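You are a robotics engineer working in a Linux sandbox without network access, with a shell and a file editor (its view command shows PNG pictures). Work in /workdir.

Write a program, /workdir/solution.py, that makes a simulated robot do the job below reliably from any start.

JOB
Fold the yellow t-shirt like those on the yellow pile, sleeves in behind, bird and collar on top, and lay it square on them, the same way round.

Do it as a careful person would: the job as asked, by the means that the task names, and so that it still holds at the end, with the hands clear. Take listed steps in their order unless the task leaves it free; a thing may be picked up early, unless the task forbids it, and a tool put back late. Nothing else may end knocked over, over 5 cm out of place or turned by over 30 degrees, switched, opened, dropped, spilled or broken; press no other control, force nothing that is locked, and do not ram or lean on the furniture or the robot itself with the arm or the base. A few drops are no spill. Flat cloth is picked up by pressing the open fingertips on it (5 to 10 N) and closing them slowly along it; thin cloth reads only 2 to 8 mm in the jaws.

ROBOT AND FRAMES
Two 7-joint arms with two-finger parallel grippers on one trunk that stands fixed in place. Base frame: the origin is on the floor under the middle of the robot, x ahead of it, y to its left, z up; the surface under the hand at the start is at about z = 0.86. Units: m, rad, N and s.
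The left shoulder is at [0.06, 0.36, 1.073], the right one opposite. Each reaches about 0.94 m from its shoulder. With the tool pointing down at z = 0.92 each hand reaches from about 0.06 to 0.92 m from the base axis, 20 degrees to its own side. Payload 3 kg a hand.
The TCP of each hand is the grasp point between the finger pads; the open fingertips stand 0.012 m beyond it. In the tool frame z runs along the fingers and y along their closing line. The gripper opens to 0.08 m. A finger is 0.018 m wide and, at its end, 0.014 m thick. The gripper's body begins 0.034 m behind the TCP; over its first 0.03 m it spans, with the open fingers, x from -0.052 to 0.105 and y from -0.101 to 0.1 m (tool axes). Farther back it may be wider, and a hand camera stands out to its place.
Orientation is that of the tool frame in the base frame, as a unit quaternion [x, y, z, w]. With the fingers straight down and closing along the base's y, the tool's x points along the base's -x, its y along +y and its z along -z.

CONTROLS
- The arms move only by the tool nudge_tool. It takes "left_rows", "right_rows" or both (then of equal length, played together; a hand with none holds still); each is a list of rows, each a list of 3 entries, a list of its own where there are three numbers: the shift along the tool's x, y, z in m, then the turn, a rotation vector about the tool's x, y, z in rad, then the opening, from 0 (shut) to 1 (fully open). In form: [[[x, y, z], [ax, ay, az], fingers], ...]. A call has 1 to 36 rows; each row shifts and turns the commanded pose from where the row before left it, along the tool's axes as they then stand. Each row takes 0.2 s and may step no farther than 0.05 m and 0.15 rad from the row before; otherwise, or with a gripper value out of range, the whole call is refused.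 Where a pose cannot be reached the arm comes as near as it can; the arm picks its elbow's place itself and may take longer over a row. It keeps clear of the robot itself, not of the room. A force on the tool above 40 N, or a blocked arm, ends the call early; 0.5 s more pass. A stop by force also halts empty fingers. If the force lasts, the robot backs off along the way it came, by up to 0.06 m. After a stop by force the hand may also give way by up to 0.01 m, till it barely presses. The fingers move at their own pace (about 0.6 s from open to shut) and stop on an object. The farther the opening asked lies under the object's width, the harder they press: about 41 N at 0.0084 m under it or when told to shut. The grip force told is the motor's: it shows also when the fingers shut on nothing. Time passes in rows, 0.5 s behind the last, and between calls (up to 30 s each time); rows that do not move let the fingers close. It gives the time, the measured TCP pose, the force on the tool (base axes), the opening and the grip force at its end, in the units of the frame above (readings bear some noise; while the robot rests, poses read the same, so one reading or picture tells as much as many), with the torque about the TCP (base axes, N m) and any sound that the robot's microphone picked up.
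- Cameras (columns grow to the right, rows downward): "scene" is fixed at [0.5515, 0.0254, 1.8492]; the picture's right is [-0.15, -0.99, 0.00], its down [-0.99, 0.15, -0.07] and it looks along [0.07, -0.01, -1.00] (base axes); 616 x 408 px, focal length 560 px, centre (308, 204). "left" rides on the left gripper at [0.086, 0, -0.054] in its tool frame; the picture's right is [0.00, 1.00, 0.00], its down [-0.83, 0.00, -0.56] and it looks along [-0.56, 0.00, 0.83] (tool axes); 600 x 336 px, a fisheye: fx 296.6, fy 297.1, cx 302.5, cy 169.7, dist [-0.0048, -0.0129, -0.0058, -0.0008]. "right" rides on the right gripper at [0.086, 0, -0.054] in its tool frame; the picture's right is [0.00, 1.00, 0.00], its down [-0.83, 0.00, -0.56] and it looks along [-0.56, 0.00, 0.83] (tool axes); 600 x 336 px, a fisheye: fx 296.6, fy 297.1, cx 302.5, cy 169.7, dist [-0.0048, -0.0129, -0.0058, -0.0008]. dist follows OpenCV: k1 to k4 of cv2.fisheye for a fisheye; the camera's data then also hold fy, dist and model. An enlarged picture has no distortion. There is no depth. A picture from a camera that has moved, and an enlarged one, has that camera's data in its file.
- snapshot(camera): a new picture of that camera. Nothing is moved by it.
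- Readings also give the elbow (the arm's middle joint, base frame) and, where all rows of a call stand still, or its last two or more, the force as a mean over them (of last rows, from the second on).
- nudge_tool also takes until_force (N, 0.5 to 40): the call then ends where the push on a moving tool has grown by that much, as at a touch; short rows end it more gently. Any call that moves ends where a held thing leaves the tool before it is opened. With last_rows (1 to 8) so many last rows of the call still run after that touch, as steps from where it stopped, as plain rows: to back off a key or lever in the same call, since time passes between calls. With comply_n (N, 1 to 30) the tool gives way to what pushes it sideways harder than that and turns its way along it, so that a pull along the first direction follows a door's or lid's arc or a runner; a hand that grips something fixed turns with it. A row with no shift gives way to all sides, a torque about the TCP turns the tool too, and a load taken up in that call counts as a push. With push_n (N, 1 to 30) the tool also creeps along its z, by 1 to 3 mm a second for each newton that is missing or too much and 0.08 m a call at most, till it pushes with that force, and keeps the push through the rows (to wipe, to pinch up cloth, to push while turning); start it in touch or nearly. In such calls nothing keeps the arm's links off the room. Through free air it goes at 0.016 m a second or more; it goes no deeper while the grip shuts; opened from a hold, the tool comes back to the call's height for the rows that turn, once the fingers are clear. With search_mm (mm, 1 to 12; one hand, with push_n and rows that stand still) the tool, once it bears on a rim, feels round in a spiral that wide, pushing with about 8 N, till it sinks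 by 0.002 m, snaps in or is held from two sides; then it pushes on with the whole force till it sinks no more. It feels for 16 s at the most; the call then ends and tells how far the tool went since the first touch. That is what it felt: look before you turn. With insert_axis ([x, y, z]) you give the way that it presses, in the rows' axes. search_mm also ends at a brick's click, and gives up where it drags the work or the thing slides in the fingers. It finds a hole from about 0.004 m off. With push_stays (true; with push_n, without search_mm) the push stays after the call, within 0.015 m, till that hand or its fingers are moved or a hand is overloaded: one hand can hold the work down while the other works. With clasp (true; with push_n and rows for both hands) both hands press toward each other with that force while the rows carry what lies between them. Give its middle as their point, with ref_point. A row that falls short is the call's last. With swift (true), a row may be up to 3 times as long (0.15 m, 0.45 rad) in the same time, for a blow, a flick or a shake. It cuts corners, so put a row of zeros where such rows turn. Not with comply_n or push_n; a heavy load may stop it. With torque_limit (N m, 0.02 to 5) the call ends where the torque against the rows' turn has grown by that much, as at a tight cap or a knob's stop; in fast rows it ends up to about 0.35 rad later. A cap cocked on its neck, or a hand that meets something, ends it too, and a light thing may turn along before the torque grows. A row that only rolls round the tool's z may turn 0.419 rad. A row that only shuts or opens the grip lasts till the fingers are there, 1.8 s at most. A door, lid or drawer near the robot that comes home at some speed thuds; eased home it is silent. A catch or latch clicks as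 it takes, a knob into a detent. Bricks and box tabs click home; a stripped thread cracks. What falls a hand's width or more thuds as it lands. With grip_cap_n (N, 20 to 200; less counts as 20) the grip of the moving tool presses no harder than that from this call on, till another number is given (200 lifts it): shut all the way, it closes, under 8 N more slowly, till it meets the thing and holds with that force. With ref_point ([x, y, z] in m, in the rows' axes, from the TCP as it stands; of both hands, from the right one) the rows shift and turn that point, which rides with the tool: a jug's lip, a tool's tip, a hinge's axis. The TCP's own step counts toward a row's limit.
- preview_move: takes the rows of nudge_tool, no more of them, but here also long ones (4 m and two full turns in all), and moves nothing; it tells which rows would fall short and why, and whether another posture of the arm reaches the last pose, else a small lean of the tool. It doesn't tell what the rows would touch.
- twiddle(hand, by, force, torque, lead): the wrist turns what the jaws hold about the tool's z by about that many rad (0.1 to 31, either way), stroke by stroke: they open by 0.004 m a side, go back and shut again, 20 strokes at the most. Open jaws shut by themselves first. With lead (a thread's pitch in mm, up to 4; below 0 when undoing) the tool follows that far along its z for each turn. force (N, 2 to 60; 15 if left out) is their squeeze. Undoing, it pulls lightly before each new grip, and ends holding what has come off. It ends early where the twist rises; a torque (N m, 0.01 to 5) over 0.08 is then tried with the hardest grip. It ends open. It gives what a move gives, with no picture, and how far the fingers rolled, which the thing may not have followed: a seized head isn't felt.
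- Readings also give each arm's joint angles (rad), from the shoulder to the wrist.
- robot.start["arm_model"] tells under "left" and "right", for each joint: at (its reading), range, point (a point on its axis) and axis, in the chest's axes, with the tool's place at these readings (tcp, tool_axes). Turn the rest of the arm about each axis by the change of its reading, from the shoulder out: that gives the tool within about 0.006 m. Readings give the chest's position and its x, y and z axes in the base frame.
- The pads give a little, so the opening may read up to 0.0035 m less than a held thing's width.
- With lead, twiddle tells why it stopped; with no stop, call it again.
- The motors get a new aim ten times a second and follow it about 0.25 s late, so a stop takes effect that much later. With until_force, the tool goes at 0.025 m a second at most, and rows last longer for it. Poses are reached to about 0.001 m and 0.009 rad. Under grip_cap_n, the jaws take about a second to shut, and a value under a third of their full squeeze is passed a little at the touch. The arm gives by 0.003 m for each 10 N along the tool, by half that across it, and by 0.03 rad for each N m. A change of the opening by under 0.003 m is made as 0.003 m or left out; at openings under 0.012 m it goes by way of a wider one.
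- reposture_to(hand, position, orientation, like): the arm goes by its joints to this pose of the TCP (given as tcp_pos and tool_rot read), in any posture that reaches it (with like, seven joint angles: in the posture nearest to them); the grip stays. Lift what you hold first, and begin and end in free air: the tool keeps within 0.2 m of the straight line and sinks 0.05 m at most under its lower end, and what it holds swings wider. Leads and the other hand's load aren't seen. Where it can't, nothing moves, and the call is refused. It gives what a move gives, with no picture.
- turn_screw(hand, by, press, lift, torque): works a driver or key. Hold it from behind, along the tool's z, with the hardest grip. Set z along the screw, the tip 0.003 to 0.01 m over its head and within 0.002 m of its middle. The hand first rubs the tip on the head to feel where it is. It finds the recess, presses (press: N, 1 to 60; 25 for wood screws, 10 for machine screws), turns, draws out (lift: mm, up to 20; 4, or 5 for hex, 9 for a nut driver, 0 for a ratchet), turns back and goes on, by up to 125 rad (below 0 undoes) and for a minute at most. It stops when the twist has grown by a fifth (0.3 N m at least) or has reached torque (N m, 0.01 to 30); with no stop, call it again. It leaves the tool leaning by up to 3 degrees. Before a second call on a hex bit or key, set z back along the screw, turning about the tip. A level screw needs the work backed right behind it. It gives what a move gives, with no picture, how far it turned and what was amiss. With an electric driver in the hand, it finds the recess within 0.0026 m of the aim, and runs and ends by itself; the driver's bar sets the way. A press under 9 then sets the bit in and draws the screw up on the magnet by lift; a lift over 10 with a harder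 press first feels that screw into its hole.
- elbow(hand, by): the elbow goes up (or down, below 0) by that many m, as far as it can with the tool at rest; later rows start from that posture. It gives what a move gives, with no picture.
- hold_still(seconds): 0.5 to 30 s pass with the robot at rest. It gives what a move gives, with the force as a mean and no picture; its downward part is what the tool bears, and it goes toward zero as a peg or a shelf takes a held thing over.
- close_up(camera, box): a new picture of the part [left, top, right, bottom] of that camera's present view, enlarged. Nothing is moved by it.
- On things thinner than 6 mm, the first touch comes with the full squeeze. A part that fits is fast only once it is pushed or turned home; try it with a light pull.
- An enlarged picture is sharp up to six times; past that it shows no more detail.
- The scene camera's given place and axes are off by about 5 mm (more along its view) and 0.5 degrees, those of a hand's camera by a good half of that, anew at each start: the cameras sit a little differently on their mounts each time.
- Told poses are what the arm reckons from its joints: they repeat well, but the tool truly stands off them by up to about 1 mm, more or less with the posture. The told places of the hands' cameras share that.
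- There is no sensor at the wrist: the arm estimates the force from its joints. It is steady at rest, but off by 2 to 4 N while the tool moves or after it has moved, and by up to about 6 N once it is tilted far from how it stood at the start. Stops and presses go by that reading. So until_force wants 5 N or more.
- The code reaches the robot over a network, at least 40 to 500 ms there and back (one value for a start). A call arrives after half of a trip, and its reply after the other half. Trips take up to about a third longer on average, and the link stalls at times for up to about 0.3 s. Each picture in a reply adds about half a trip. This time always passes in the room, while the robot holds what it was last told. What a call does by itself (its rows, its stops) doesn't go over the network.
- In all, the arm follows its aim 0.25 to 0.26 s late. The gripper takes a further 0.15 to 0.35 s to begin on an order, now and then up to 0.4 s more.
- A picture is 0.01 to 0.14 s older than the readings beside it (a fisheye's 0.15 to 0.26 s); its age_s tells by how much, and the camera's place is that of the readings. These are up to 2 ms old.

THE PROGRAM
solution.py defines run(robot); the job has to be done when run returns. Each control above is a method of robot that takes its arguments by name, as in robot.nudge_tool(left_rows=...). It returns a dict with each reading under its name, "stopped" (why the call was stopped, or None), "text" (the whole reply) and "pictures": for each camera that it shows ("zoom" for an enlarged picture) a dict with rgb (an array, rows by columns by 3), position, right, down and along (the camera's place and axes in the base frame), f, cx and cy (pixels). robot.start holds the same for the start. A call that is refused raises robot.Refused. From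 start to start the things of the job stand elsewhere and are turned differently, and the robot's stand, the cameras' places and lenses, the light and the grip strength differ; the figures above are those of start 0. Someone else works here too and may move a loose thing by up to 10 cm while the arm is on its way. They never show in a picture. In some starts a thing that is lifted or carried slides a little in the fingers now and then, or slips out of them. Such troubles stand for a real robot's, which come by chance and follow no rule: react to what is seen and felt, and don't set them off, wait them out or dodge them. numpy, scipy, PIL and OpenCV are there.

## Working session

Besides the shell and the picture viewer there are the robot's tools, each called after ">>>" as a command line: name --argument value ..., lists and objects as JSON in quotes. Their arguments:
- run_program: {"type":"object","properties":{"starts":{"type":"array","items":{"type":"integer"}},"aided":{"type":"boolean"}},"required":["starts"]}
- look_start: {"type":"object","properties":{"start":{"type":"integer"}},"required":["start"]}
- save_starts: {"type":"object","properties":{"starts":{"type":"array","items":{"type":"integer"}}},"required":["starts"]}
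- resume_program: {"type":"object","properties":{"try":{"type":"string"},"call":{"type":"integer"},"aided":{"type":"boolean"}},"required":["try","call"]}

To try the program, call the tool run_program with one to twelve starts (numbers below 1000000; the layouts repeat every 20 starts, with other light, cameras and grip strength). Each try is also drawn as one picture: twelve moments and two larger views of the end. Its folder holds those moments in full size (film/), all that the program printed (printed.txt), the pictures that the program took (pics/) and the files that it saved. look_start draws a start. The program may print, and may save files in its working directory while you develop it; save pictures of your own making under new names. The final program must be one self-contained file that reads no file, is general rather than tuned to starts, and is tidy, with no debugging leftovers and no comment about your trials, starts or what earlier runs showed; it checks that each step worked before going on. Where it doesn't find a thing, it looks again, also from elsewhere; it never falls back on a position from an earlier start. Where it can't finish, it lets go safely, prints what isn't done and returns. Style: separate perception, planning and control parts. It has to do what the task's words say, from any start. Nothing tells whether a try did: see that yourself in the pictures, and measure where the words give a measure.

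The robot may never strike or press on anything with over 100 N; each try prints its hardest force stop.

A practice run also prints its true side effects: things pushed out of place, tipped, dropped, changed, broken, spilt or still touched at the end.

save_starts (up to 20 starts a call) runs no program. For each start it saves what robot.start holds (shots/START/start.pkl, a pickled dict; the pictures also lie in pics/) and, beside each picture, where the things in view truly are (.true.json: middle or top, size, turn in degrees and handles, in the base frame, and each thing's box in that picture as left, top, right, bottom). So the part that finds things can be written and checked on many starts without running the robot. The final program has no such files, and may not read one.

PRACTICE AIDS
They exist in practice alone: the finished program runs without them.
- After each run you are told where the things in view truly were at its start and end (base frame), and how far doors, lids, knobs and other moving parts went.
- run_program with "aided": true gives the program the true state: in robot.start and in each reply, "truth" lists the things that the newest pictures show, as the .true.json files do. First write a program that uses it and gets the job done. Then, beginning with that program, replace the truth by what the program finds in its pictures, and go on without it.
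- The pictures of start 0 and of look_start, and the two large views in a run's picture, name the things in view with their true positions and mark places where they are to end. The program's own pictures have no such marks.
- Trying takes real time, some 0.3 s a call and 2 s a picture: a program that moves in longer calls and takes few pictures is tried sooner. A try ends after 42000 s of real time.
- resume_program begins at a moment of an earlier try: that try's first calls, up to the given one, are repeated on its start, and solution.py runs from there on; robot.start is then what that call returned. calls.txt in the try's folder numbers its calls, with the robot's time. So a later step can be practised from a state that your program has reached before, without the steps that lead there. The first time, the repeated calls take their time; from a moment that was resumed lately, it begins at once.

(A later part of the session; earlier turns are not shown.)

>>> run_program --starts '[3,1,5,8,10,17]' --aided true

```text
start 3: the program ran to its end; ended at 137 s after 59 calls; force stops 0; side effects: none; picture: runs/006_start3/film.png
truly, at the start (base frame, m): yellow t-shirt middle [0.642, -0.18, 0.862], its own corners (two of the hem, then the upper outer ends) [[0.452, -0.056, 0.862], [0.469, -0.325, 0.865], [0.743, -0.383, 0.863], [0.717, 0.034, 0.863]], the middle of its top edge [0.803, -0.17, 0.862], 100% lying open; folded yellow t-shirt middle [0.591, 0.313, 0.898], turned -102.0 degrees; folded yellow t-shirt middle [0.599, 0.307, 0.878], turned -104.0 degrees; shirt pile board middle [0.602, 0.316, 0.881], turned -103.0 degrees
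truly, at the end (base frame, m): yellow t-shirt middle [0.585, 0.319, 0.92], its own corners (two of the hem, then the upper outer ends) [[0.673, 0.376, 0.912], [0.637, 0.251, 0.92], [0.635, 0.276, 0.927], [0.626, 0.327, 0.918]], the middle of its top edge [0.666, 0.308, 0.91], 32% lying open; folded yellow t-shirt middle [0.591, 0.313, 0.898], turned -102.0 degrees; folded yellow t-shirt middle [0.599, 0.307, 0.878], turned -104.0 degrees; shirt pile board middle [0.602, 0.316, 0.881], turned -103.0 degrees; separated paint bottle middle [0.88, 0.25, 0.908], turned 90.0 degrees; blunt pencil middle [0.851, 0.35, 0.864], turned -84.0 degrees; blunt pencil middle [0.851, 0.39, 0.864], turned -87.0 degrees; blunt pencil middle [0.851, 0.43, 0.864], turned -90.0 degrees; separated paint bottle middle [0.88, 0.18, 0.908], turned 90.0 degrees; airbrush colour cup middle [0.88, 0.07, 0.876], turned 90.0 degrees; airbrush colour cup middle [0.88, 0.01, 0.876], turned 90.0 degrees
truly, parts that move: ultrasonic run key slides from 0 (shut) to 4 (open) mm: -0 at the start, -0 to -0 on the way, -0 at the end; painting bench top left drawer slides from 0 (shut) to 601 (open) mm: 0 at the start, 0 to 0 on the way, 0 at the end; painting bench bottom left drawer slides from 0 (shut) to 601 (open) mm: 0 at the start, 0 to 0 on the way, 0 at the end; painting bench top far left drawer slides from 0 (shut) to 601 (open) mm: 0 at the start, 0 to 0 on the way, 0 at the end; paint shaker switch turns from 0 (shut) to 36 (open) degrees: -0 at the start, -0 to -0 on the way, -0 at the end; paint shaker cup turns from 0 (shut) to 360 (open) degrees: -0 at the start, -0 to -0 on the way, -0 at the end; shavings drawer slides from 0 (shut) to 78 (open) mm: 0 at the start, 0 to 0 on the way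, 0 at the end

start 1: the program ran to its end; ended at 113 s after 59 calls; force stops 0; side effects: none; picture: runs/006_start1/film.png
truly, at the start (base frame, m): yellow t-shirt middle [0.635, -0.18, 0.862], its own corners (two of the hem, then the upper outer ends) [[0.819, -0.313, 0.862], [0.816, -0.043, 0.865], [0.545, 0.028, 0.863], [0.55, -0.39, 0.863]], the middle of its top edge [0.474, -0.182, 0.862], 100% lying open; folded yellow t-shirt middle [0.591, 0.331, 0.898], turned -85.0 degrees; folded yellow t-shirt middle [0.6, 0.338, 0.878], turned -88.0 degrees; shirt pile board middle [0.6, 0.337, 0.881], turned -86.0 degrees; airbrush colour cup middle [0.88, 0.01, 0.876], turned 90.0 degrees; painting bench top left drawer middle [0.777, -0.22, 0.73], slid to 0.0 (shut 0.0, open 0.601)
truly, at the end (base frame, m): yellow t-shirt middle [0.58, 0.331, 0.922], its own corners (two of the hem, then the upper outer ends) [[0.631, 0.4, 0.916], [0.64, 0.288, 0.922], [0.622, 0.333, 0.925], [0.629, 0.35, 0.925]], the middle of its top edge [0.667, 0.34, 0.91], 33% lying open; folded yellow t-shirt middle [0.59, 0.331, 0.898], turned -85.0 degrees; folded yellow t-shirt middle [0.6, 0.338, 0.878], turned -88.0 degrees; shirt pile board middle [0.6, 0.337, 0.881], turned -86.0 degrees; blunt pencil middle [0.851, 0.35, 0.864], turned -84.0 degrees; separated paint bottle middle [0.88, 0.25, 0.908], turned 90.0 degrees; blunt pencil middle [0.851, 0.39, 0.864], turned -87.0 degrees; blunt pencil middle [0.851, 0.43, 0.864], turned -90.0 degrees; separated paint bottle middle [0.88, 0.18, 0.908], turned 90.0 degrees; airbrush colour cup middle [0.88, 0.07, 0.876], turned 90.0 degrees
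truly, parts that move: painting bench top left drawer slides from 0 (shut) to 601 (open) mm: 0 at the start, 0 to 0 on the way, 0 at the end; ultrasonic run key slides from 0 (shut) to 4 (open) mm: -0 at the start, -0 to -0 on the way, -0 at the end; painting bench top far left drawer slides from 0 (shut) to 601 (open) mm: 0 at the start, 0 to 0 on the way, 0 at the end; painting bench bottom left drawer slides from 0 (shut) to 601 (open) mm: 0 at the start, 0 to 0 on the way, 0 at the end; paint shaker switch turns from 0 (shut) to 36 (open) degrees: -0 at the start, -0 to -0 on the way, -0 at the end; painting bench bottom far left drawer slides from 0 (shut) to 601 (open) mm: 0 at the start, 0 to 0 on the way, 0 at the end; paint shaker cup turns from 0 (shut) to 360 (open) degrees: -0 at the start, -0 to -0 on the way, -0 at the end

start 5: the program ran to its end; ended at 111 s after 59 calls; force stops 0; side effects: none; picture: runs/006_start5/film.png
truly, at the start (base frame, m): yellow t-shirt middle [0.642, -0.18, 0.862], its own corners (two of the hem, then the upper outer ends) [[0.456, -0.051, 0.862], [0.465, -0.32, 0.865], [0.737, -0.386, 0.863], [0.723, 0.032, 0.863]], the middle of its top edge [0.803, -0.174, 0.862], 100% lying open; folded yellow t-shirt middle [0.582, 0.248, 0.898], turned -69.0 degrees; folded yellow t-shirt middle [0.589, 0.26, 0.878], turned -72.0 degrees; shirt pile board middle [0.59, 0.256, 0.881], turned -71.0 degrees
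truly, at the end (base frame, m): yellow t-shirt middle [0.576, 0.244, 0.923], its own corners (two of the hem, then the upper outer ends) [[0.598, 0.325, 0.915], [0.649, 0.201, 0.926], [0.626, 0.251, 0.926], [0.587, 0.287, 0.917]], the middle of its top edge [0.657, 0.275, 0.91], 33% lying open; folded yellow t-shirt middle [0.582, 0.248, 0.898], turned -69.0 degrees; folded yellow t-shirt middle [0.589, 0.26, 0.878], turned -72.0 degrees; shirt pile board middle [0.59, 0.256, 0.881], turned -71.0 degrees; separated paint bottle middle [0.88, 0.25, 0.908], turned 90.0 degrees; separated paint bottle middle [0.88, 0.18, 0.908], turned 90.0 degrees; blunt pencil middle [0.851, 0.35, 0.864], turned -84.0 degrees; blunt pencil middle [0.851, 0.39, 0.864], turned -87.0 degrees; blunt pencil middle [0.851, 0.43, 0.864], turned -90.0 degrees; airbrush colour cup middle [0.88, 0.07, 0.876], turned 90.0 degrees; airbrush colour cup middle [0.88, 0.01, 0.876], turned 90.0 degrees
truly, parts that move: ultrasonic run key slides from 0 (shut) to 4 (open) mm: -0 at the start, -0 to -0 on the way, -0 at the end; painting bench top left drawer slides from 0 (shut) to 601 (open) mm: 0 at the start, 0 to 0 on the way, 0 at the end; painting bench bottom left drawer slides from 0 (shut) to 601 (open) mm: 0 at the start, 0 to 0 on the way, 0 at the end; painting bench top far left drawer slides from 0 (shut) to 601 (open) mm: 0 at the start, 0 to 0 on the way, 0 at the end; paint shaker switch turns from 0 (shut) to 36 (open) degrees: -0 at the start, -0 to -0 on the way, -0 at the end; paint shaker cup turns from 0 (shut) to 360 (open) degrees: -0 at the start, -0 to -0 on the way, -0 at the end

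start 8: the program ran to its end; ended at 79 s after 39 calls; force stops 0; side effects: none; picture: runs/006_start8/film.png
truly, at the start (base frame, m): yellow t-shirt middle [0.635, -0.179, 0.862], its own corners (two of the hem, then the upper outer ends) [[0.793, -0.342, 0.862], [0.837, -0.076, 0.865], [0.583, 0.041, 0.863], [0.514, -0.371, 0.863]], the middle of its top edge [0.476, -0.153, 0.862], 100% lying open; folded yellow t-shirt middle [0.598, 0.319, 0.898], turned -80.0 degrees; folded yellow t-shirt middle [0.607, 0.33, 0.878], turned -83.0 degrees; shirt pile board middle [0.608, 0.326, 0.881], turned -81.0 degrees; blunt pencil middle [0.851, 0.35, 0.864], turned -84.0 degrees; blunt pencil middle [0.851, 0.39, 0.864], turned -87.0 degrees; blunt pencil middle [0.851, 0.43, 0.864], turned -90.0 degrees; separated paint bottle middle [0.88, 0.25, 0.908], turned 90.0 degrees
truly, at the end (base frame, m): yellow t-shirt middle [0.595, -0.113, 0.868], its own corners (two of the hem, then the upper outer ends) [[0.442, -0.232, 0.862], [0.554, -0.297, 0.861], [0.622, -0.036, 0.861], [0.654, -0.045, 0.867]], the middle of its top edge [0.676, 0.023, 0.869], 61% lying open; folded yellow t-shirt middle [0.598, 0.319, 0.898], turned -80.0 degrees; folded yellow t-shirt middle [0.607, 0.33, 0.878], turned -83.0 degrees; shirt pile board middle [0.608, 0.326, 0.881], turned -81.0 degrees; separated paint bottle middle [0.88, 0.25, 0.908], turned 90.0 degrees; blunt pencil middle [0.851, 0.35, 0.864], turned -84.0 degrees; blunt pencil middle [0.851, 0.39, 0.864], turned -87.0 degrees; separated paint bottle middle [0.88, 0.18, 0.908], turned 90.0 degrees; blunt pencil middle [0.851, 0.43, 0.864], turned -90.0 degrees
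truly, parts that move: ultrasonic run key slides from 0 (shut) to 4 (open) mm: -0 at the start, -0 to -0 on the way, -0 at the end; paint shaker cup turns from 0 (shut) to 360 (open) degrees: -0 at the start, -0 to -0 on the way, -0 at the end; painting bench top left drawer slides from 0 (shut) to 601 (open) mm: 0 at the start, 0 to 0 on the way, 0 at the end; painting bench top far left drawer slides from 0 (shut) to 601 (open) mm: 0 at the start, 0 to 0 on the way, 0 at the end; painting bench bottom left drawer slides from 0 (shut) to 601 (open) mm: 0 at the start, 0 to 0 on the way, 0 at the end; paint shaker switch turns from 0 (shut) to 36 (open) degrees: -0 at the start, -0 to -0 on the way, -0 at the end
 strip, strip.frame.local(patch.bird))
                         ~~~~~~~~~~~~~~~~~^^^^^^^^^^^^
  File "solution.py", line 48, in local
    return (np.asarray(xy) - self.origin) @ self.axes.T
            ~~~~~~~~~~~~~~~^~~~~~~~~~~~~
TypeError: unsupported operand type(s) for -: 'NoneType' and 'float'

start 10: the program ran to its end; ended at 116 s after 59 calls; force stops 0; side effects: none; picture: runs/006_start10/film.png
truly, at the start (base frame, m): yellow t-shirt middle [0.642, -0.18, 0.862], its own corners (two of the hem, then the upper outer ends) [[0.47, -0.032, 0.862], [0.451, -0.301, 0.865], [0.714, -0.395, 0.863], [0.745, 0.022, 0.863]], the middle of its top edge [0.803, -0.192, 0.862], 100% lying open; folded yellow t-shirt middle [0.552, 0.231, 0.898], turned -89.0 degrees; folded yellow t-shirt middle [0.56, 0.233, 0.878], turned -92.0 degrees; shirt pile board middle [0.563, 0.236, 0.881], turned -91.0 degrees; separated paint bottle middle [0.88, 0.25, 0.908], turned 90.0 degrees; separated paint bottle middle [0.88, 0.18,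 0.908], turned 90.0 degrees; blunt pencil middle [0.851, 0.35, 0.864], turned -84.0 degrees; blunt pencil middle [0.851, 0.39, 0.864], turned -87.0 degrees; blunt pencil middle [0.851, 0.43, 0.864], turned -90.0 degrees
truly, at the end (base frame, m): yellow t-shirt middle [0.543, 0.236, 0.918], its own corners (two of the hem, then the upper outer ends) [[0.591, 0.341, 0.87], [0.605, 0.152, 0.915], [0.587, 0.215, 0.913], [0.557, 0.255, 0.913]], the middle of its top edge [0.639, 0.24, 0.91], 35% lying open; folded yellow t-shirt middle [0.56, 0.233, 0.878], turned -92.0 degrees; shirt pile board middle [0.563, 0.236, 0.881], turned -91.0 degrees; separated paint bottle middle [0.88, 0.25, 0.908], turned 90.0 degrees; separated paint bottle middle [0.88, 0.18, 0.908], turned 90.0 degrees; blunt pencil middle [0.851, 0.35, 0.864], turned -84.0 degrees; blunt pencil middle [0.851, 0.39, 0.864], turned -87.0 degrees; airbrush colour cup middle [0.88, 0.07, 0.876], turned 90.0 degrees; blunt pencil middle [0.851, 0.43, 0.864], turned -90.0 degrees; airbrush colour cup middle [0.88, 0.01, 0.876], turned 90.0 degrees
truly, parts that move: ultrasonic run key slides from 0 (shut) to 4 (open) mm: -0 at the start, -0 to -0 on the way, -0 at the end; painting bench top left drawer slides from 0 (shut) to 601 (open) mm: 0 at the start, 0 to 0 on the way, 0 at the end; painting bench bottom left drawer slides from 0 (shut) to 601 (open) mm: 0 at the start, 0 to 0 on the way, 0 at the end; painting bench top far left drawer slides from 0 (shut) to 601 (open) mm: 0 at the start, 0 to 0 on the way, 0 at the end; paint shaker switch turns from 0 (shut) to 36 (open) degrees: -0 at the start, -0 to -0 on the way, -0 at the end; paint shaker cup turns from 0 (shut) to 360 (open) degrees: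 -0 at the start, -0 to -0 on the way, -0 at the end

start 17: the program ran to its end; ended at 30 s after 15 calls; force stops 0; side effects: ts tee is still touched; picture: runs/006_start17/film.png
truly, at the start (base frame, m): yellow t-shirt middle [0.635, -0.181, 0.862], its own corners (two of the hem, then the upper outer ends) [[0.839, -0.28, 0.862], [0.789, -0.015, 0.865], [0.51, 0.009, 0.863], [0.587, -0.402, 0.863]], the middle of its top edge [0.477, -0.21, 0.862], 100% lying open; folded yellow t-shirt middle [0.597, 0.293, 0.898], turned -82.0 degrees; folded yellow t-shirt middle [0.606, 0.303, 0.878], turned -84.0 degrees; shirt pile board middle [0.606, 0.3, 0.881], turned -83.0 degrees
truly, at the end (base frame, m): yellow t-shirt middle [0.633, -0.149, 0.938], its own corners (two of the hem, then the upper outer ends) [[0.827, -0.169, 0.862], [0.801, -0.083, 0.993], [0.536, -0.118, 0.907], [0.58, -0.302, 0.863]], the middle of its top edge [0.474, -0.162, 0.941], 44% lying open; airbrush colour cup middle [0.88, 0.01, 0.876], turned 90.0 degrees; ultrasonic run key middle [0.971, -0.042, 0.89], slid to -0.0 (shut 0.0, open 0.004); airbrush colour cup middle [0.88, 0.07, 0.876], turned 90.0 degrees; separated paint bottle middle [0.88, 0.18, 0.908], turned 90.0 degrees; open gesso tin middle [1.04, -0.21, 0.871], turned 90.0 degrees; ultrasonic cleaner middle [1.06, 0.0, 0.897], turned -90.0 degrees; open ochre paint tin middle [1.04, -0.32, 0.871], turned 90.0 degrees; separated paint bottle middle [0.88, 0.25, 0.908], turned 90.0 degrees
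truly, parts that move: ultrasonic run key slides from 0 (shut) to 4 (open) mm: -0 at the start, -0 to -0 on the way, -0 at the end
Not done: the left hand fell short
```

```bash
cd /workdir/runs; for d in 006_*; do echo $d; grep -E "##|NOTE|Error" $d/log.txt | cut -c1-260; done
```

```text
006_start1
## shirt Frame(origin=array([ 0.81 , -0.182]), angle=3.160) 0.000 0.347 0.211 [ 0.226 -0.005] pile Slab(frame=Frame(origin=array([0.587, 0.329]), angle=0.099), length=0.172, width=0.158) 0.897
## fold 1 Frame(origin=array([ 0.527, -0.272]), angle=1.047) Frame(origin=array([ 0.53 , -0.285]), angle=1.058) 0.001 0.003 [0.013 0.077]
## strip Slab(frame=Frame(origin=array([ 0.604, -0.13 ]), angle=1.038), length=0.338, width=0.159) [ 0.062 -0.   ]
## end Slab(frame=Frame(origin=array([0.585, 0.328]), angle=0.075), length=0.174, width=0.186) [-0.02  -0.002]
006_start10
## shirt Frame(origin=array([ 0.455, -0.17 ]), angle=-0.075) 0.000 0.348 0.211 [ 0.232 -0.013] pile Slab(frame=Frame(origin=array([0.551, 0.233]), angle=0.017), length=0.173, width=0.158) 0.903
## fold 1 Frame(origin=array([ 0.53 , -0.004]), angle=-0.872) Frame(origin=array([ 0.528, -0.012]), angle=-0.859) 0.001 0.003 [-0.018  0.086]
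## strip Slab(frame=Frame(origin=array([ 0.628, -0.151]), angle=-0.867), length=0.342, width=0.168) [ 0.065 -0.008]
## end Slab(frame=Frame(origin=array([0.553, 0.236]), angle=-0.082), length=0.185, width=0.190) [-0.019  0.004]
006_start17
## shirt Frame(origin=array([ 0.812, -0.147]), angle=-2.954) 0.000 0.349 0.212 [ 0.228 -0.004] pile Slab(frame=Frame(origin=array([0.598, 0.294]), angle=0.152), length=0.171, width=0.158) 0.903
    NOTE left hand out of reach, approached as far as the arm can: row 4 (row 4: the arm would meet the other arm; short by 0.012 m and 0.0 rad)
006_start3
## shirt Frame(origin=array([ 0.463, -0.193]), angle=0.056) 0.000 0.345 0.210 [ 0.226 -0.004] pile Slab(frame=Frame(origin=array([0.591, 0.313]), angle=-0.203), length=0.171, width=0.156) 0.902
## fold 1 Frame(origin=array([ 0.53 , -0.005]), angle=-0.872) Frame(origin=array([ 0.529, -0.013]), angle=-0.839) 0.001 0.003 [0.002 0.078]
## strip Slab(frame=Frame(origin=array([ 0.634, -0.147]), angle=-0.850), length=0.340, width=0.161) [ 0.063 -0.   ]
## end Slab(frame=Frame(origin=array([0.59 , 0.315]), angle=-0.050), length=0.169, width=0.191) [-0.025 -0.   ]
006_start5
## shirt Frame(origin=array([ 0.457, -0.187]), angle=0.033) 0.000 0.359 0.218 [ 0.239 -0.011] pile Slab(frame=Frame(origin=array([0.581, 0.247]), angle=0.370), length=0.173, width=0.159) 0.908
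## fold 1 Frame(origin=array([0.526, 0.   ]), angle=-0.872) Frame(origin=array([ 0.527, -0.002]), angle=-0.863) 0.001 0.003 [-0.012  0.088]
## strip Slab(frame=Frame(origin=array([ 0.63 , -0.147]), angle=-0.872), length=0.349, width=0.173) [ 0.062 -0.015]
## end Slab(frame=Frame(origin=array([0.58 , 0.247]), angle=0.392), length=0.175, width=0.186) [-0.018 -0.011]
006_start8
## shirt Frame(origin=array([ 0.808, -0.208]), angle=2.977) 0.000 0.349 0.212 [ 0.229 -0.007] pile Slab(frame=Frame(origin=array([0.6  , 0.316]), angle=0.175), length=0.173, width=0.160) 0.902
## fold 1 Frame(origin=array([ 0.526, -0.273]), angle=1.047) Frame(origin=array([ 0.516, -0.274]), angle=1.048) 0.001 0.004 [0.008 0.081]
TypeError: unsupported operand type(s) for -: 'NoneType' and 'float'
```

```bash
cd /workdir && cat dev/main.py && cat dev/wrap.py && ls runs runs/006_start3
```

```text
"""Fold the flat t-shirt like those on the pile and lay it on them."""
from dataclasses import dataclass, replace

import cv2
import numpy as np
from scipy import ndimage, optimize
from scipy.spatial import cKDTree
from scipy.spatial.transform import Rotation

HANDS = ("left", "right")
UP = np.array([0.0, 0.0, 1.0])
TABLE_Z = 0.86
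TIP = 0.012                 # fingertips beyond the TCP
JAW = 0.08                  # full opening
SHOULDER = {"left": np.array([0.06, 0.36, 1.073]), "right": np.array([0.06, -0.36, 1.073])}


class Trouble(Exception):
    """A step did not work."""


def unit(angle):
    return np.array([np.cos(angle), np.sin(angle)])


def heading(vector):
    return float(np.arctan2(vector[1], vector[0]))


def wrap(angle):
    return (angle + np.pi) % (2 * np.pi) - np.pi


@dataclass(frozen=True)
class Frame:
    """A frame on the table: s runs along `angle`, t to the left of it."""
    origin: np.ndarray
    angle: float

    @property
    def axes(self):
        return np.array([unit(self.angle), unit(self.angle + np.pi / 2)])

    def world(self, st):
        return self.origin + np.asarray(st) @ self.axes

    def local(self, xy):
        return (np.asarray(xy) - self.origin) @ self.axes.T

    def moved(self, s, t, turn=0.0):
        return Frame(self.world([s, t]), self.angle + turn)


# ---------------------------------------------------------------- perception

CELL = 0.001
MAP_X = np.arange(0.28, 1.0, CELL)
MAP_Y = np.arange(-0.75, 0.75, CELL)


def project(picture, points):
    """Pixel columns and rows of base-frame points; far outside the picture where out of view."""
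    ray = np.asarray(points, float) - picture["position"]
    x, y, z = (ray @ np.asarray(picture[axis]) for axis in ("right", "down", "along"))
    radius = np.hypot(x, y) + 1e-9
    angle = np.arctan2(radius, z)
    if picture.get("model") == "fisheye":
        spread = angle * np.polyval([*picture["dist"][::-1], 1.0], angle ** 2)
    else:
        spread = np.tan(angle)
    spread = np.where(angle < 1.0, spread, 10.0) / radius
    return (picture["cx"] + picture["f"] * spread * x,
            picture["cy"] + picture.get("fy", picture["f"]) * spread * y)


def clear_pixels(picture):
    """The pixels of a picture that the hand's own open fingers leave free."""
    clear = np.ones(picture["rgb"].shape[:2], np.uint8)
    if picture.get("model") == "fisheye":
        centre = np.array([picture["cx"], picture["cy"]])
        finger = np.array([[88, 58], [175, 58], [250, 175], [88, 175]])
        for side in (1, -1):
            cv2.fillPoly(clear, [np.int32(centre + finger * [side, 1])], 0)
    return clear


@dataclass
class Patch:
    """A connected piece of yellow cloth, as seen from above."""
    outline: np.ndarray
    centre: np.ndarray
    area: float
    bird: np.ndarray | None
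    bird_area: float
    whole: bool


class TopView:
    """A picture redrawn as a map of the level plane at height z."""

    def __init__(self, picture, z):
        self.picture, self.z = picture, z
        x, y = np.meshgrid(MAP_X, MAP_Y, indexing="ij")
        u, v = (c.astype(np.float32) for c in project(picture, np.stack([x, y, np.full_like(x, z)], -1)))
        self.seen = cv2.remap(clear_pixels(picture), u, v, cv2.INTER_NEAREST) > 0
        smooth = cv2.GaussianBlur(picture["rgb"].astype(np.float32), (0, 0), 0.8) + 1.0
        self.rgb = cv2.remap(smooth, u, v, cv2.INTER_LINEAR, borderValue=(1, 1, 1))
        red, green, blue = np.moveaxis(self.rgb, -1, 0)
        warm = self.seen & (green > 0.6 * red) & (green < 0.99 * red) & (green > 35)
        paleness = blue / green
        wood = warm & (paleness > 0.55) & (paleness < 0.85)
        limit = (np.median(paleness[wood]) if wood.any() else 0.7) - 0.14
        self.yellow = warm & (paleness < limit)
        self.blue = self.seen & (blue > 0.95 * red) & (blue > green)

    @staticmethod
    def places(cells):
        return np.array([MAP_X[0], MAP_Y[0]]) + CELL * np.asarray(cells, float)

    def patches(self):
        disc = cv2.getStructuringElement(cv2.MORPH_ELLIPSE, (7, 7))
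        cloth = cv2.morphologyEx(self.yellow.astype(np.uint8), cv2.MORPH_CLOSE, disc)
        cloth = cv2.morphologyEx(ndimage.binary_fill_holes(cloth).astype(np.uint8), cv2.MORPH_OPEN, disc)
        hidden = ~ndimage.binary_erosion(self.seen, iterations=3)
        count, labels, stats, centres = cv2.connectedComponentsWithStats(cloth)
        found = []
        for label in range(1, count):
            area = stats[label, cv2.CC_STAT_AREA] * CELL ** 2
            if area < 0.008:
                continue
            mask = labels == label
            contour = max(cv2.findContours(mask.astype(np.uint8), cv2.RETR_EXTERNAL, cv2.CHAIN_APPROX_NONE)[0], key=len)
            blue = np.argwhere(mask & self.blue)
            bird_area = len(blue) * CELL ** 2
            found.append(Patch(self.places(contour[:, 0, ::-1]), self.places(centres[label][::-1]), area,
                               self.places(blue.mean(0)) if bird_area > 2e-4 else None, bird_area,
                               not (mask & hidden).any()))
        return found


def fit_edge(along, across):
    """Robust straight line across = slope * along + offset."""
    start = [0.0, np.median(across)]
    return optimize.least_squares(lambda p: p[0] * along + p[1] - across, start, loss="soft_l1", f_scale=0.002).x


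@dataclass
class Pattern:
    """The flat shirt in its own frame: s from the hem to the collar, t from its middle."""
    outline: np.ndarray
    bird: np.ndarray

    @property
    def length(self):
        return self.outline[:, 0].max()

    @property
    def sleeve_reach(self):
        return np.abs(self.outline[:, 1]).max()

    def shoulder(self, t):
        """How far from the hem the top edge is at t."""
        return self.outline[np.abs(self.outline[:, 1] - t) < 0.003, 0].max()


def measure_flat_shirt(patch):
    """Pattern and frame of a shirt that lies spread out, and how lopsided its outline is."""
    points, tree = patch.outline[::4], cKDTree(patch.outline)

    def mirror_gaps(pose):
        frame = Frame(patch.centre, pose[0]).moved(0, pose[1])
        return tree.query(frame.world(frame.local(points) * [1, -1]))[0]

    guess = heading(patch.bird - patch.centre)
    best = min(guess + np.radians(np.arange(-40, 41)), key=lambda a: mirror_gaps([a, 0]).mean())
    fit = optimize.minimize(lambda p: mirror_gaps(p).mean(), [best, 0], method="Nelder-Mead",
                            options={"initial_simplex": [[best, 0], [best + 0.01, 0], [best, 0.002]], "xatol": 2e-4})
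    frame = Frame(patch.centre, fit.x[0]).moved(0, fit.x[1])
    s, t = frame.local(patch.outline).T
    frame = frame.moved(np.median(s[(s < 0) & (np.abs(t) < 0.08)]), 0)
    return Pattern(frame.local(patch.outline), frame.local(patch.bird)), frame, fit.fun


def fit_pattern(points, patch, guess):
    """The frame near `guess` that lays pattern points on the patch's outline, and their gaps."""
    tree = cKDTree(patch.outline)
    middle = points.mean(0)

    def posed(p):
        return guess.moved(middle[0] + p[0], middle[1] + p[1], p[2]).moved(-middle[0], -middle[1])

    def gaps(p):
        return tree.query(posed(p).world(points))[0]

    fits = [optimize.minimize(lambda p: np.sqrt(gaps(p) ** 2 + 4e-6).mean(), start, method="Nelder-Mead",
                              options={"initial_simplex": start + np.vstack([np.zeros(3), np.diag([0.01, 0.01, 0.05])]),
                                       "xatol": 2e-4, "fatol": 1e-5})
            for start in (np.zeros(3), np.array([0, 0, 0.2]), np.array([0, 0, -0.2]))]
    best = min(fits, key=lambda fit: fit.fun).x
    return posed(best), gaps(best)


@dataclass
class Slab:
    """A roughly rectangular patch: frame in its middle with s toward the collar, and its size."""
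    frame: Frame
    length: float
    width: float


def measure_slab(patch, angle):
    """The rectangle of a patch whose s axis is near `angle`."""
    turn = np.radians(cv2.minAreaRect(np.float32(patch.outline * 1000))[2])
    frame = Frame(patch.centre, angle + wrap(4 * (turn - angle)) / 4)
    for _ in range(2):
        s, t = frame.local(patch.outline).T
        middle = (s > 0.7 * s.min()) & (s < 0.7 * s.max())
        left, right = (fit_edge(s[middle & (side * t > 0)], t[middle & (side * t > 0)]) for side in (1, -1))
        frame = frame.moved(0, (left[1] + right[1]) / 2, (left[0] + right[0]) / 2)
    width = left[1] - right[1]
    s, t = frame.local(patch.outline).T
    low = np.median(s[(s < 0) & (np.abs(t) < 0.35 * width)])
    high = np.percentile(s[(s > 0) & (np.abs(t) < 0.45 * width)], 90)
    return Slab(frame.moved((low + high) / 2, 0), high - low, width)


def triangulate(sightings):
    """The point nearest to the rays through (view, map place) pairs."""
    matrix, vector = np.zeros((3, 3)), np.zeros(3)
    for view, place in sightings:
        eye = np.asarray(view.picture["position"])
        ray = np.append(place, view.z) - eye
        normal = np.eye(3) - np.outer(ray, ray) / (ray @ ray)
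        matrix += normal
        vector += normal @ eye
    return np.linalg.solve(matrix, vector)


# ------------------------------------------------------------------ planning

def tool_down(yaw):
    """Fingers straight down; at yaw 0 the camera is on the robot's side of the hand."""
    return Rotation.from_euler("z", yaw) * Rotation.from_quat([0, 1, 0, 0])


def tilted(rotation, toward, angle):
    """The tool with its wrist leaning by `angle` toward the heading `toward`."""
    return Rotation.from_rotvec(angle * np.append(unit(toward + np.pi / 2), 0)) * rotation


def stretch(hand, position, rotation):
    """Least distance from the shoulder to the wrist's centre at this pose."""
    axis = rotation.apply(UP)
    to_shoulder = SHOULDER[hand] - (position - 0.207 * axis)
    axial = to_shoulder @ axis
    return np.hypot(axial, np.linalg.norm(to_shoulder - axial * axis) - 0.088)


def eased(hand, position, rotation):
    """The tool leaning toward its shoulder as little as the arm's reach needs."""
    toward = heading(SHOULDER[hand] - position)
    for angle in np.arange(0, 0.8, 0.01):
        leaning = tilted(rotation, toward, angle)
        if stretch(hand, position, leaning) < 0.708:
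            break
    return leaning


@dataclass(frozen=True)
class Hold:
    """Both hands on one crease. The jaws close across it and the cameras are on the outside."""
    centre: np.ndarray
    angle: float            # heading from the left hand to the right
    span: float
    z: float                # of the fingertips
    lean: float = 0.0       # wrists apart
    pitch: float = 0.0      # wrists toward the right of the crease's heading

    @classmethod
    def between(cls, left, right, z, **rest):
        return cls((left + right) / 2, heading(right - left), float(np.linalg.norm(right - left)), z, **rest)

    def pose(self, hand):
        outward = self.angle + (np.pi if hand == "left" else 0)
        rotation = tilted(tool_down(outward - np.pi), outward, self.lean)
        rotation = tilted(rotation, self.angle - np.pi / 2, self.pitch)
        tip = np.append(self.centre + self.span / 2 * unit(outward), self.z)
        rotation = eased(hand, tip + TIP * UP, rotation)
        return tip - TIP * rotation.apply(UP), rotation

    def at(self, across=0.0, **changes):
        """The hold moved toward the right of the crease's heading."""
        return replace(self, centre=self.centre + across * unit(self.angle - np.pi / 2), **changes)

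    def blend(self, other, share):
        return Hold(*((1 - share) * getattr(self, name) + share * getattr(other, name)
                      for name in self.__dataclass_fields__))


SIDE_PINCH = 0.032          # jaw opening before a pinch of the flat shirt
STRIP_PINCH = 0.05          # and of the strip with its sides folded under
INSET = 0.02                # of a pinch from the cloth's edge


def side_crease(pattern, frame, t, z):
    """The hold on the lengthwise crease at t."""
    ends = [frame.world([INSET, t]), frame.world([pattern.shoulder(t) - INSET, t])]
    ends.sort(key=lambda point: point @ unit(np.radians(-55)))
    return Hold.between(*ends, z)


def first_fold_path(start, collar_away, hang, table):
    """Lift the shirt clear by the crease, turn it, and drape it over its own flap."""
    if collar_away:
        end = replace(start, centre=np.array([0.688, -0.085]), angle=np.radians(-50))
    else:
        end = replace(start, centre=np.array([0.668, -0.165]), angle=np.radians(-120))
    top = end.at(hang + 0.06, z=table + hang + 0.03)
    lift = [start.at(0.03, z=table + 0.17),
            replace(start.blend(top, 0.25), z=table + hang + 0.015), top]
    drape = [end.at(hang + 0.015, z=table + hang), end.at(0.035, z=table + 0.033), end.at(z=table + 0.012)]
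    return lift, drape


def second_fold_path(start, gap, hang, table):
    """Raise the crease over the first fold, `gap` to its left, till the sleeve hangs free; then drape it back."""
    high = table + hang + 0.012
    lift = [start.at(0.05 - gap, z=high), start.at(0.035 - gap, z=high)]
    drape = [start.at(-0.03, z=table + 0.033), start.at(-0.008, z=table + 0.013)]
    return lift, drape


def waist_crease(strip, s, z):
    """The hold across the strip at s from its middle."""
    half = strip.width / 2 - 0.022
    return Hold.between(strip.frame.world([s, half]), strip.frame.world([s, -half]), z, lean=0.22)


def pile_path(start, pile, top, hang):
    """Carry the halved strip over the pile's collar end and drape it toward the other."""
    end = replace(start, centre=pile.frame.world([-pile.length / 2 + 0.018, 0]),
                  angle=start.angle + wrap(pile.frame.angle - np.pi / 2 - start.angle), pitch=0.45)
    over = end.at(-hang + 0.01, z=top + hang + 0.02)
    lift = [replace(start.blend(over, 0.05), z=start.z + hang), replace(start.blend(over, 0.2), z=over.z), over]
    drape = [end.at(-hang + 0.015, z=top + hang - 0.005), end.at(-0.025, z=top + 0.04), end.at(z=top + 0.02)]
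    return lift, drape


def look_pose(camera_at, tilt):
    """The pose that puts the hand's camera at a place, the fingers tilted back to face it downward."""
    rotation = tilted(tool_down(0), 0, tilt)
    return np.asarray(camera_at) - rotation.apply([0.086, 0, -0.054]), rotation


# ------------------------------------------------------------------- control

class Arms:
    """Moves the hands along base-frame poses."""

    def __init__(self, robot):
        self.robot, self.reading = robot, robot.start
        self.opening = {hand: 0.0 if robot.start[f"{hand}_grip_force"] > 10 else min(1.0, self.width(hand) / JAW)
                        for hand in HANDS}

    def pose(self, hand):
        return np.array(self.reading[f"{hand}_tcp_pos"]), Rotation.from_quat(self.reading[f"{hand}_tool_rot"])

    def width(self, hand):
        return self.reading[f"{hand}_gripper_width"]

    def picture(self, camera):
        return self.robot.snapshot(camera=camera)["pictures"][camera]

    def rows(self, hand, track):
        position, rotation = self.pose(hand)
        rows = []
        for next_position, next_rotation in track:
            rows.append([rotation.inv().apply(next_position - position).tolist(),
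                         (rotation.inv() * next_rotation).as_rotvec().tolist(), self.opening[hand]])
            position, rotation = next_position, next_rotation
        return rows

    def play(self, tracks):
        """One row for each pose of the hands' tracks."""
        rows = {hand: self.rows(hand, track) for hand, track in tracks.items()}
        count = len(next(iter(rows.values())))
        for first in range(0, count, 36):
            self.reading = self.robot.nudge_tool(**{f"{hand}_rows": r[first:first + 36] for hand, r in rows.items()})
            if self.reading["stopped"]:
                raise Trouble(self.reading["stopped"])
        for hand, track in tracks.items():
            if np.linalg.norm(self.pose(hand)[0] - track[-1][0]) > 0.012:
                raise Trouble(f"the {hand} hand fell short")

    @staticmethod
    def sampled(poses_at, step, turn):
        """Tracks along poses_at(0..1) in steps no longer than given."""
        count = 1
        while True:
            poses = [poses_at(share) for share in np.linspace(0, 1, count + 1)]
            worst = max(max(np.linalg.norm(b[hand][0] - a[hand][0]) / step, (a[hand][1].inv() * b[hand][1]).magnitude() / turn)
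                        for a, b in zip(poses, poses[1:]) for hand in a)
            if worst <= 1:
                return {hand: [pose[hand] for pose in poses[1:]] for hand in poses[0]}
            count = int(np.ceil(count * worst))

    def move(self, goals, step=0.045):
        """Straight to the goal poses; the hands roll the way that keeps their wrists in range."""
        starts = {hand: self.pose(hand) for hand in goals}

        def split(hand, rotation):
            ahead = -rotation.apply([1, 0, 0])
            middle = np.radians(-70 if hand == "left" else 70)
            yaw = middle + wrap(heading(ahead) - middle)
            return np.append((rotation * tool_down(yaw).inv()).as_rotvec(), yaw)

        def poses_at(share):
            poses = {}
            for hand, (position, rotation) in goals.items():
                turn = (1 - share) * split(hand, starts[hand][1]) + share * split(hand, rotation)
                poses[hand] = ((1 - share) * starts[hand][0] + share * position,
                               Rotation.from_rotvec(turn[:3]) * tool_down(turn[3]))
            return poses

        self.play(self.sampled(poses_at, step, 0.14))

    def follow(self, holds, step):
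        """Both hands from the first hold, where they are, through the others."""
        tracks = {hand: [] for hand in HANDS}
        for start, end in zip(holds, holds[1:]):
            leg = self.sampled(lambda share: {hand: start.blend(end, share).pose(hand) for hand in HANDS}, step, 0.11)
            for hand in HANDS:
                tracks[hand] += leg[hand]
        self.play(tracks)

    def work_fingers(self, hands, openings, **options):
        rows = [[[0, 0, 0], [0, 0, 0], float(opening)] for opening in openings]
        self.reading = self.robot.nudge_tool(**{f"{hand}_rows": rows for hand in hands}, **options)
        self.opening.update({hand: float(openings[-1]) for hand in hands})


class Folder:
    """The job, step by step."""

    def __init__(self, robot):
        self.arms = Arms(robot)
        self.table = TABLE_Z

    def rise(self):
        self.arms.move({hand: (np.append(self.arms.pose(hand)[0][:2], max(self.arms.pose(hand)[0][2], self.table + 0.13)),
                               self.arms.pose(hand)[1]) for hand in HANDS})

    def overview(self, shirt_y):
        self.arms.opening = {hand: 1.0 for hand in HANDS}
        self.arms.move({"left": look_pose([0.50, 0.30, 1.25], 0.25), "right": look_pose([0.47, shirt_y, 1.35], 0.16)})
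        return TopView(self.arms.picture("right"), self.table + 0.005)

    def shirt_patch(self, y):
        return max(self.overview(y).patches(), key=lambda patch: patch.area - abs(patch.centre[1] - y))

    def find_pile(self):
        first = TopView(self.arms.picture("left"), self.table + 0.04)
        patch = min((p for p in first.patches() if p.bird is not None and p.whole), key=lambda p: p.area)
        sightings = [(first, patch.bird)]
        for offset in ([-0.06, 0.15], [-0.01, 0.0]):
            self.arms.move({"left": look_pose([*(patch.centre + offset), self.table + 0.32], 0.42)})
            view = TopView(self.arms.picture("left"), first.z)
            sightings.append((view, min(view.patches(), key=lambda p: np.linalg.norm(p.centre - patch.centre)).bird))
        top = triangulate(sightings)[2]
        patch = min(TopView(view.picture, top - 0.012).patches(), key=lambda p: np.linalg.norm(p.centre - patch.centre))
        return measure_slab(patch, heading(patch.centre - patch.bird)), top

    def pinch(self, hold, opening):
        arms = self.arms
        arms.opening = {hand: opening / JAW for hand in HANDS}
        hover = hold.at(z=hold.z + 0.08)
        if hold.span < 0.2:
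            wide = replace(hover, span=0.3, z=hover.z + 0.03)
            arms.move({hand: wide.pose(hand) for hand in HANDS})
            arms.follow([wide, hover], 0.04)
        elif abs(hold.angle) < 0.6:
            aside = hover.pose("left")
            arms.move({"left": (aside[0] + [0, 0.16, 0], aside[1]), "right": hover.pose("right")})
            arms.reading = arms.robot.elbow(hand="right", by=-0.07)
            arms.move({"left": aside})
        else:
            arms.move({hand: hover.pose(hand) for hand in HANDS})
        arms.follow([hover, hold.at(z=hold.z + 0.008)], 0.03)
        arms.work_fingers(HANDS, [opening / JAW] * 8, push_n=8)
        arms.work_fingers(HANDS, np.linspace(opening / JAW, 0, 6), push_n=8)
        raised = hold.at(z=hold.z + 0.04)
        arms.move({hand: raised.pose(hand) for hand in HANDS}, 0.015)
        self.check_grip()
        return raised

    def check_grip(self):
        for hand in HANDS:
            if self.arms.width(hand) < 0.0008:
                raise Trouble(f"the {hand} hand holds nothing")

    def lay(self, raised, lift, drape, step, opening, outward):
        arms = self.arms
        arms.follow([raised, *lift], step)
        self.check_grip()
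        self.peek()
        arms.follow([lift[-1], *drape], min(step, 0.025))
        self.check_grip()
        self.peek()
        end = drape[-1]
        arms.work_fingers(HANDS, [opening / JAW])
        arms.follow([end, end.at(outward, z=end.z + 0.025), end.at(outward, z=end.z + 0.11, span=max(end.span, 0.25))], 0.025)

    def peek(self):
        pass

    def run(self):
        patch = self.shirt_patch(-0.18)
        pattern, frame, lopsided = measure_flat_shirt(patch)
        pile, top = self.find_pile()
        note("shirt", frame, lopsided, pattern.length, pattern.sleeve_reach, pattern.bird, "pile", pile, top)
        away = abs(wrap(frame.angle)) < np.pi / 2
        side = 1 if away else -1
        half = 0.085

        hold = side_crease(pattern, frame, side * half, self.table + 0.003)
        raised = self.pinch(hold, SIDE_PINCH)
        lift, drape = first_fold_path(raised, away, half + pattern.sleeve_reach - SIDE_PINCH / 2, self.table)
        self.lay(raised, lift, drape, 0.035, SIDE_PINCH, -0.015)
        end = drape[-1]
        guess = Frame(end.at(-SIDE_PINCH / 2).centre, end.angle + (0 if away else np.pi)).moved(-INSET - end.span / 2, -side * half)

        patch = self.shirt_patch(-0.14)
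        frame, gaps = fit_pattern(pattern.outline[side * pattern.outline[:, 1] < half - 0.02][::4], patch, guess)
        s, t = frame.local(patch.outline).T
        on_fold = (side * t > 0) & (s > 0.03) & (s < pattern.shoulder(half) - 0.03)
        note("fold 1", guess, frame, gaps.mean(), gaps.max(), fit_edge(s[on_fold], side * t[on_fold]))
        hold = side_crease(pattern, frame, -side * half, self.table + 0.003)
        raised = self.pinch(hold, SIDE_PINCH)
        lift, drape = second_fold_path(raised, 2 * half - 0.003, pattern.sleeve_reach - half - SIDE_PINCH / 2 + 0.008, self.table)
        self.lay(raised, lift, drape, 0.02, SIDE_PINCH, 0.015)

        patch = self.shirt_patch(-0.14)
        strip = measure_slab(patch, frame.angle)
        note("strip", strip, strip.frame.local(patch.bird))
        hold = waist_crease(strip, -0.006, self.table + 0.008)
        raised = self.pinch(hold, STRIP_PINCH)
        lift, drape = pile_path(raised, pile, top, strip.length / 2 + 0.006 - STRIP_PINCH / 2)
        self.lay(raised, lift, drape, 0.025, STRIP_PINCH, 0.025)

        self.overview(-0.18)
        for offset in ([-0.06, 0.15], [-0.01, 0.0]):
            self.arms.move({"left": look_pose([*(pile.frame.origin + offset), self.table + 0.32], 0.42)})
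            view = TopView(self.arms.picture("left"), top + 0.015)
        patch = min(view.patches(), key=lambda p: np.linalg.norm(p.centre - pile.frame.origin))
        note("end", measure_slab(patch, pile.frame.angle), pile.frame.local(patch.bird))


def note(*things):
    pass


def run(robot):
    try:
        Folder(robot).run()
    except Trouble as trouble:
        print("Not done:", trouble)


# ======== development wrapper
import time as _time, traceback as _tb
_log = None
def note(*things):
    with np.printoptions(precision=3, suppress=True, legacy='1.25'):
        import re
        print('##', re.sub(r'(\d\.\d{3})\d+', r'\1', ' '.join(str(t) for t in things)), file=_log, flush=True)
class _Proxy:
    def __init__(s, r): s._r = r; s.start = r.start; s.Refused = r.Refused; s.t0 = _time.time(); s.n = 0
    def __getattr__(s, name):
        f = getattr(s._r, name)
        def g(**kw):
            l = f(**kw); s.n += 1
            extra = {k: (len(v) if k.endswith('rows') else v) for k, v in kw.items() if k != 'right_rows' or 'left_rows' not in kw}
            line = '%d %s %s real=%.0f' % (s.n, name, extra, _time.time() - s.t0)
            if 'left_tcp_pos' in l and name not in ('snapshot', 'close_up'):
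                line += ' t=%.1f ' % l['t'] + ' '.join('%s %s Fz%.1f w%.4f' % (h[0], np.round(l[h + '_tcp_pos'], 4).tolist(), l[h + '_wrist_force'][2], l[h + '_gripper_width']) for h in HANDS)
            print(line, file=_log)
            for ln in l['text'].split('\n'):
                if not ln.startswith(('t:', 'left_', 'right_', 'chest', 'left joints allow', 'right joints allow', 'pictures')) and name not in ('snapshot', 'close_up'): print('    NOTE', ln[:300], file=_log)
            if 'left_joint angles' in l and name not in ('snapshot', 'close_up'): print('    Q', l['left_joint angles'], l['right_joint angles'], file=_log)
            if l.get('truth'):
                for t in l['truth']:
                    if t['name'] == 'yellow t-shirt' and name == 'snapshot': print('    TRUTH', {k: t[k] for k in ('corners', 'own_corners', 'neck', 'top_z', 'centre')}, file=_log)
            _log.flush()
            return l
        return g
def _peek(self):
    for h in HANDS: self.arms.picture(h)
if hasattr(Folder, 'peek'): Folder.peek = _peek
_real_run = run
def run(robot):
    global _log
    _log = open('log.txt', 'w')
    try: _real_run(_Proxy(robot))
    except Exception:
        _tb.print_exc(file=_log); print(_tb.format_exc()[-300:])
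    _log.close()
runs:
002_start8
003_start0
004_start1
004_start3
004_start5
004_start8
005_start0
005_start1
005_start3
005_start7
005_start8
006_start1
006_start10
006_start17
006_start3
006_start5
006_start8

runs/006_start3:
calls.txt
film
film.png
log.txt
pics
printed.txt
solution.py
```

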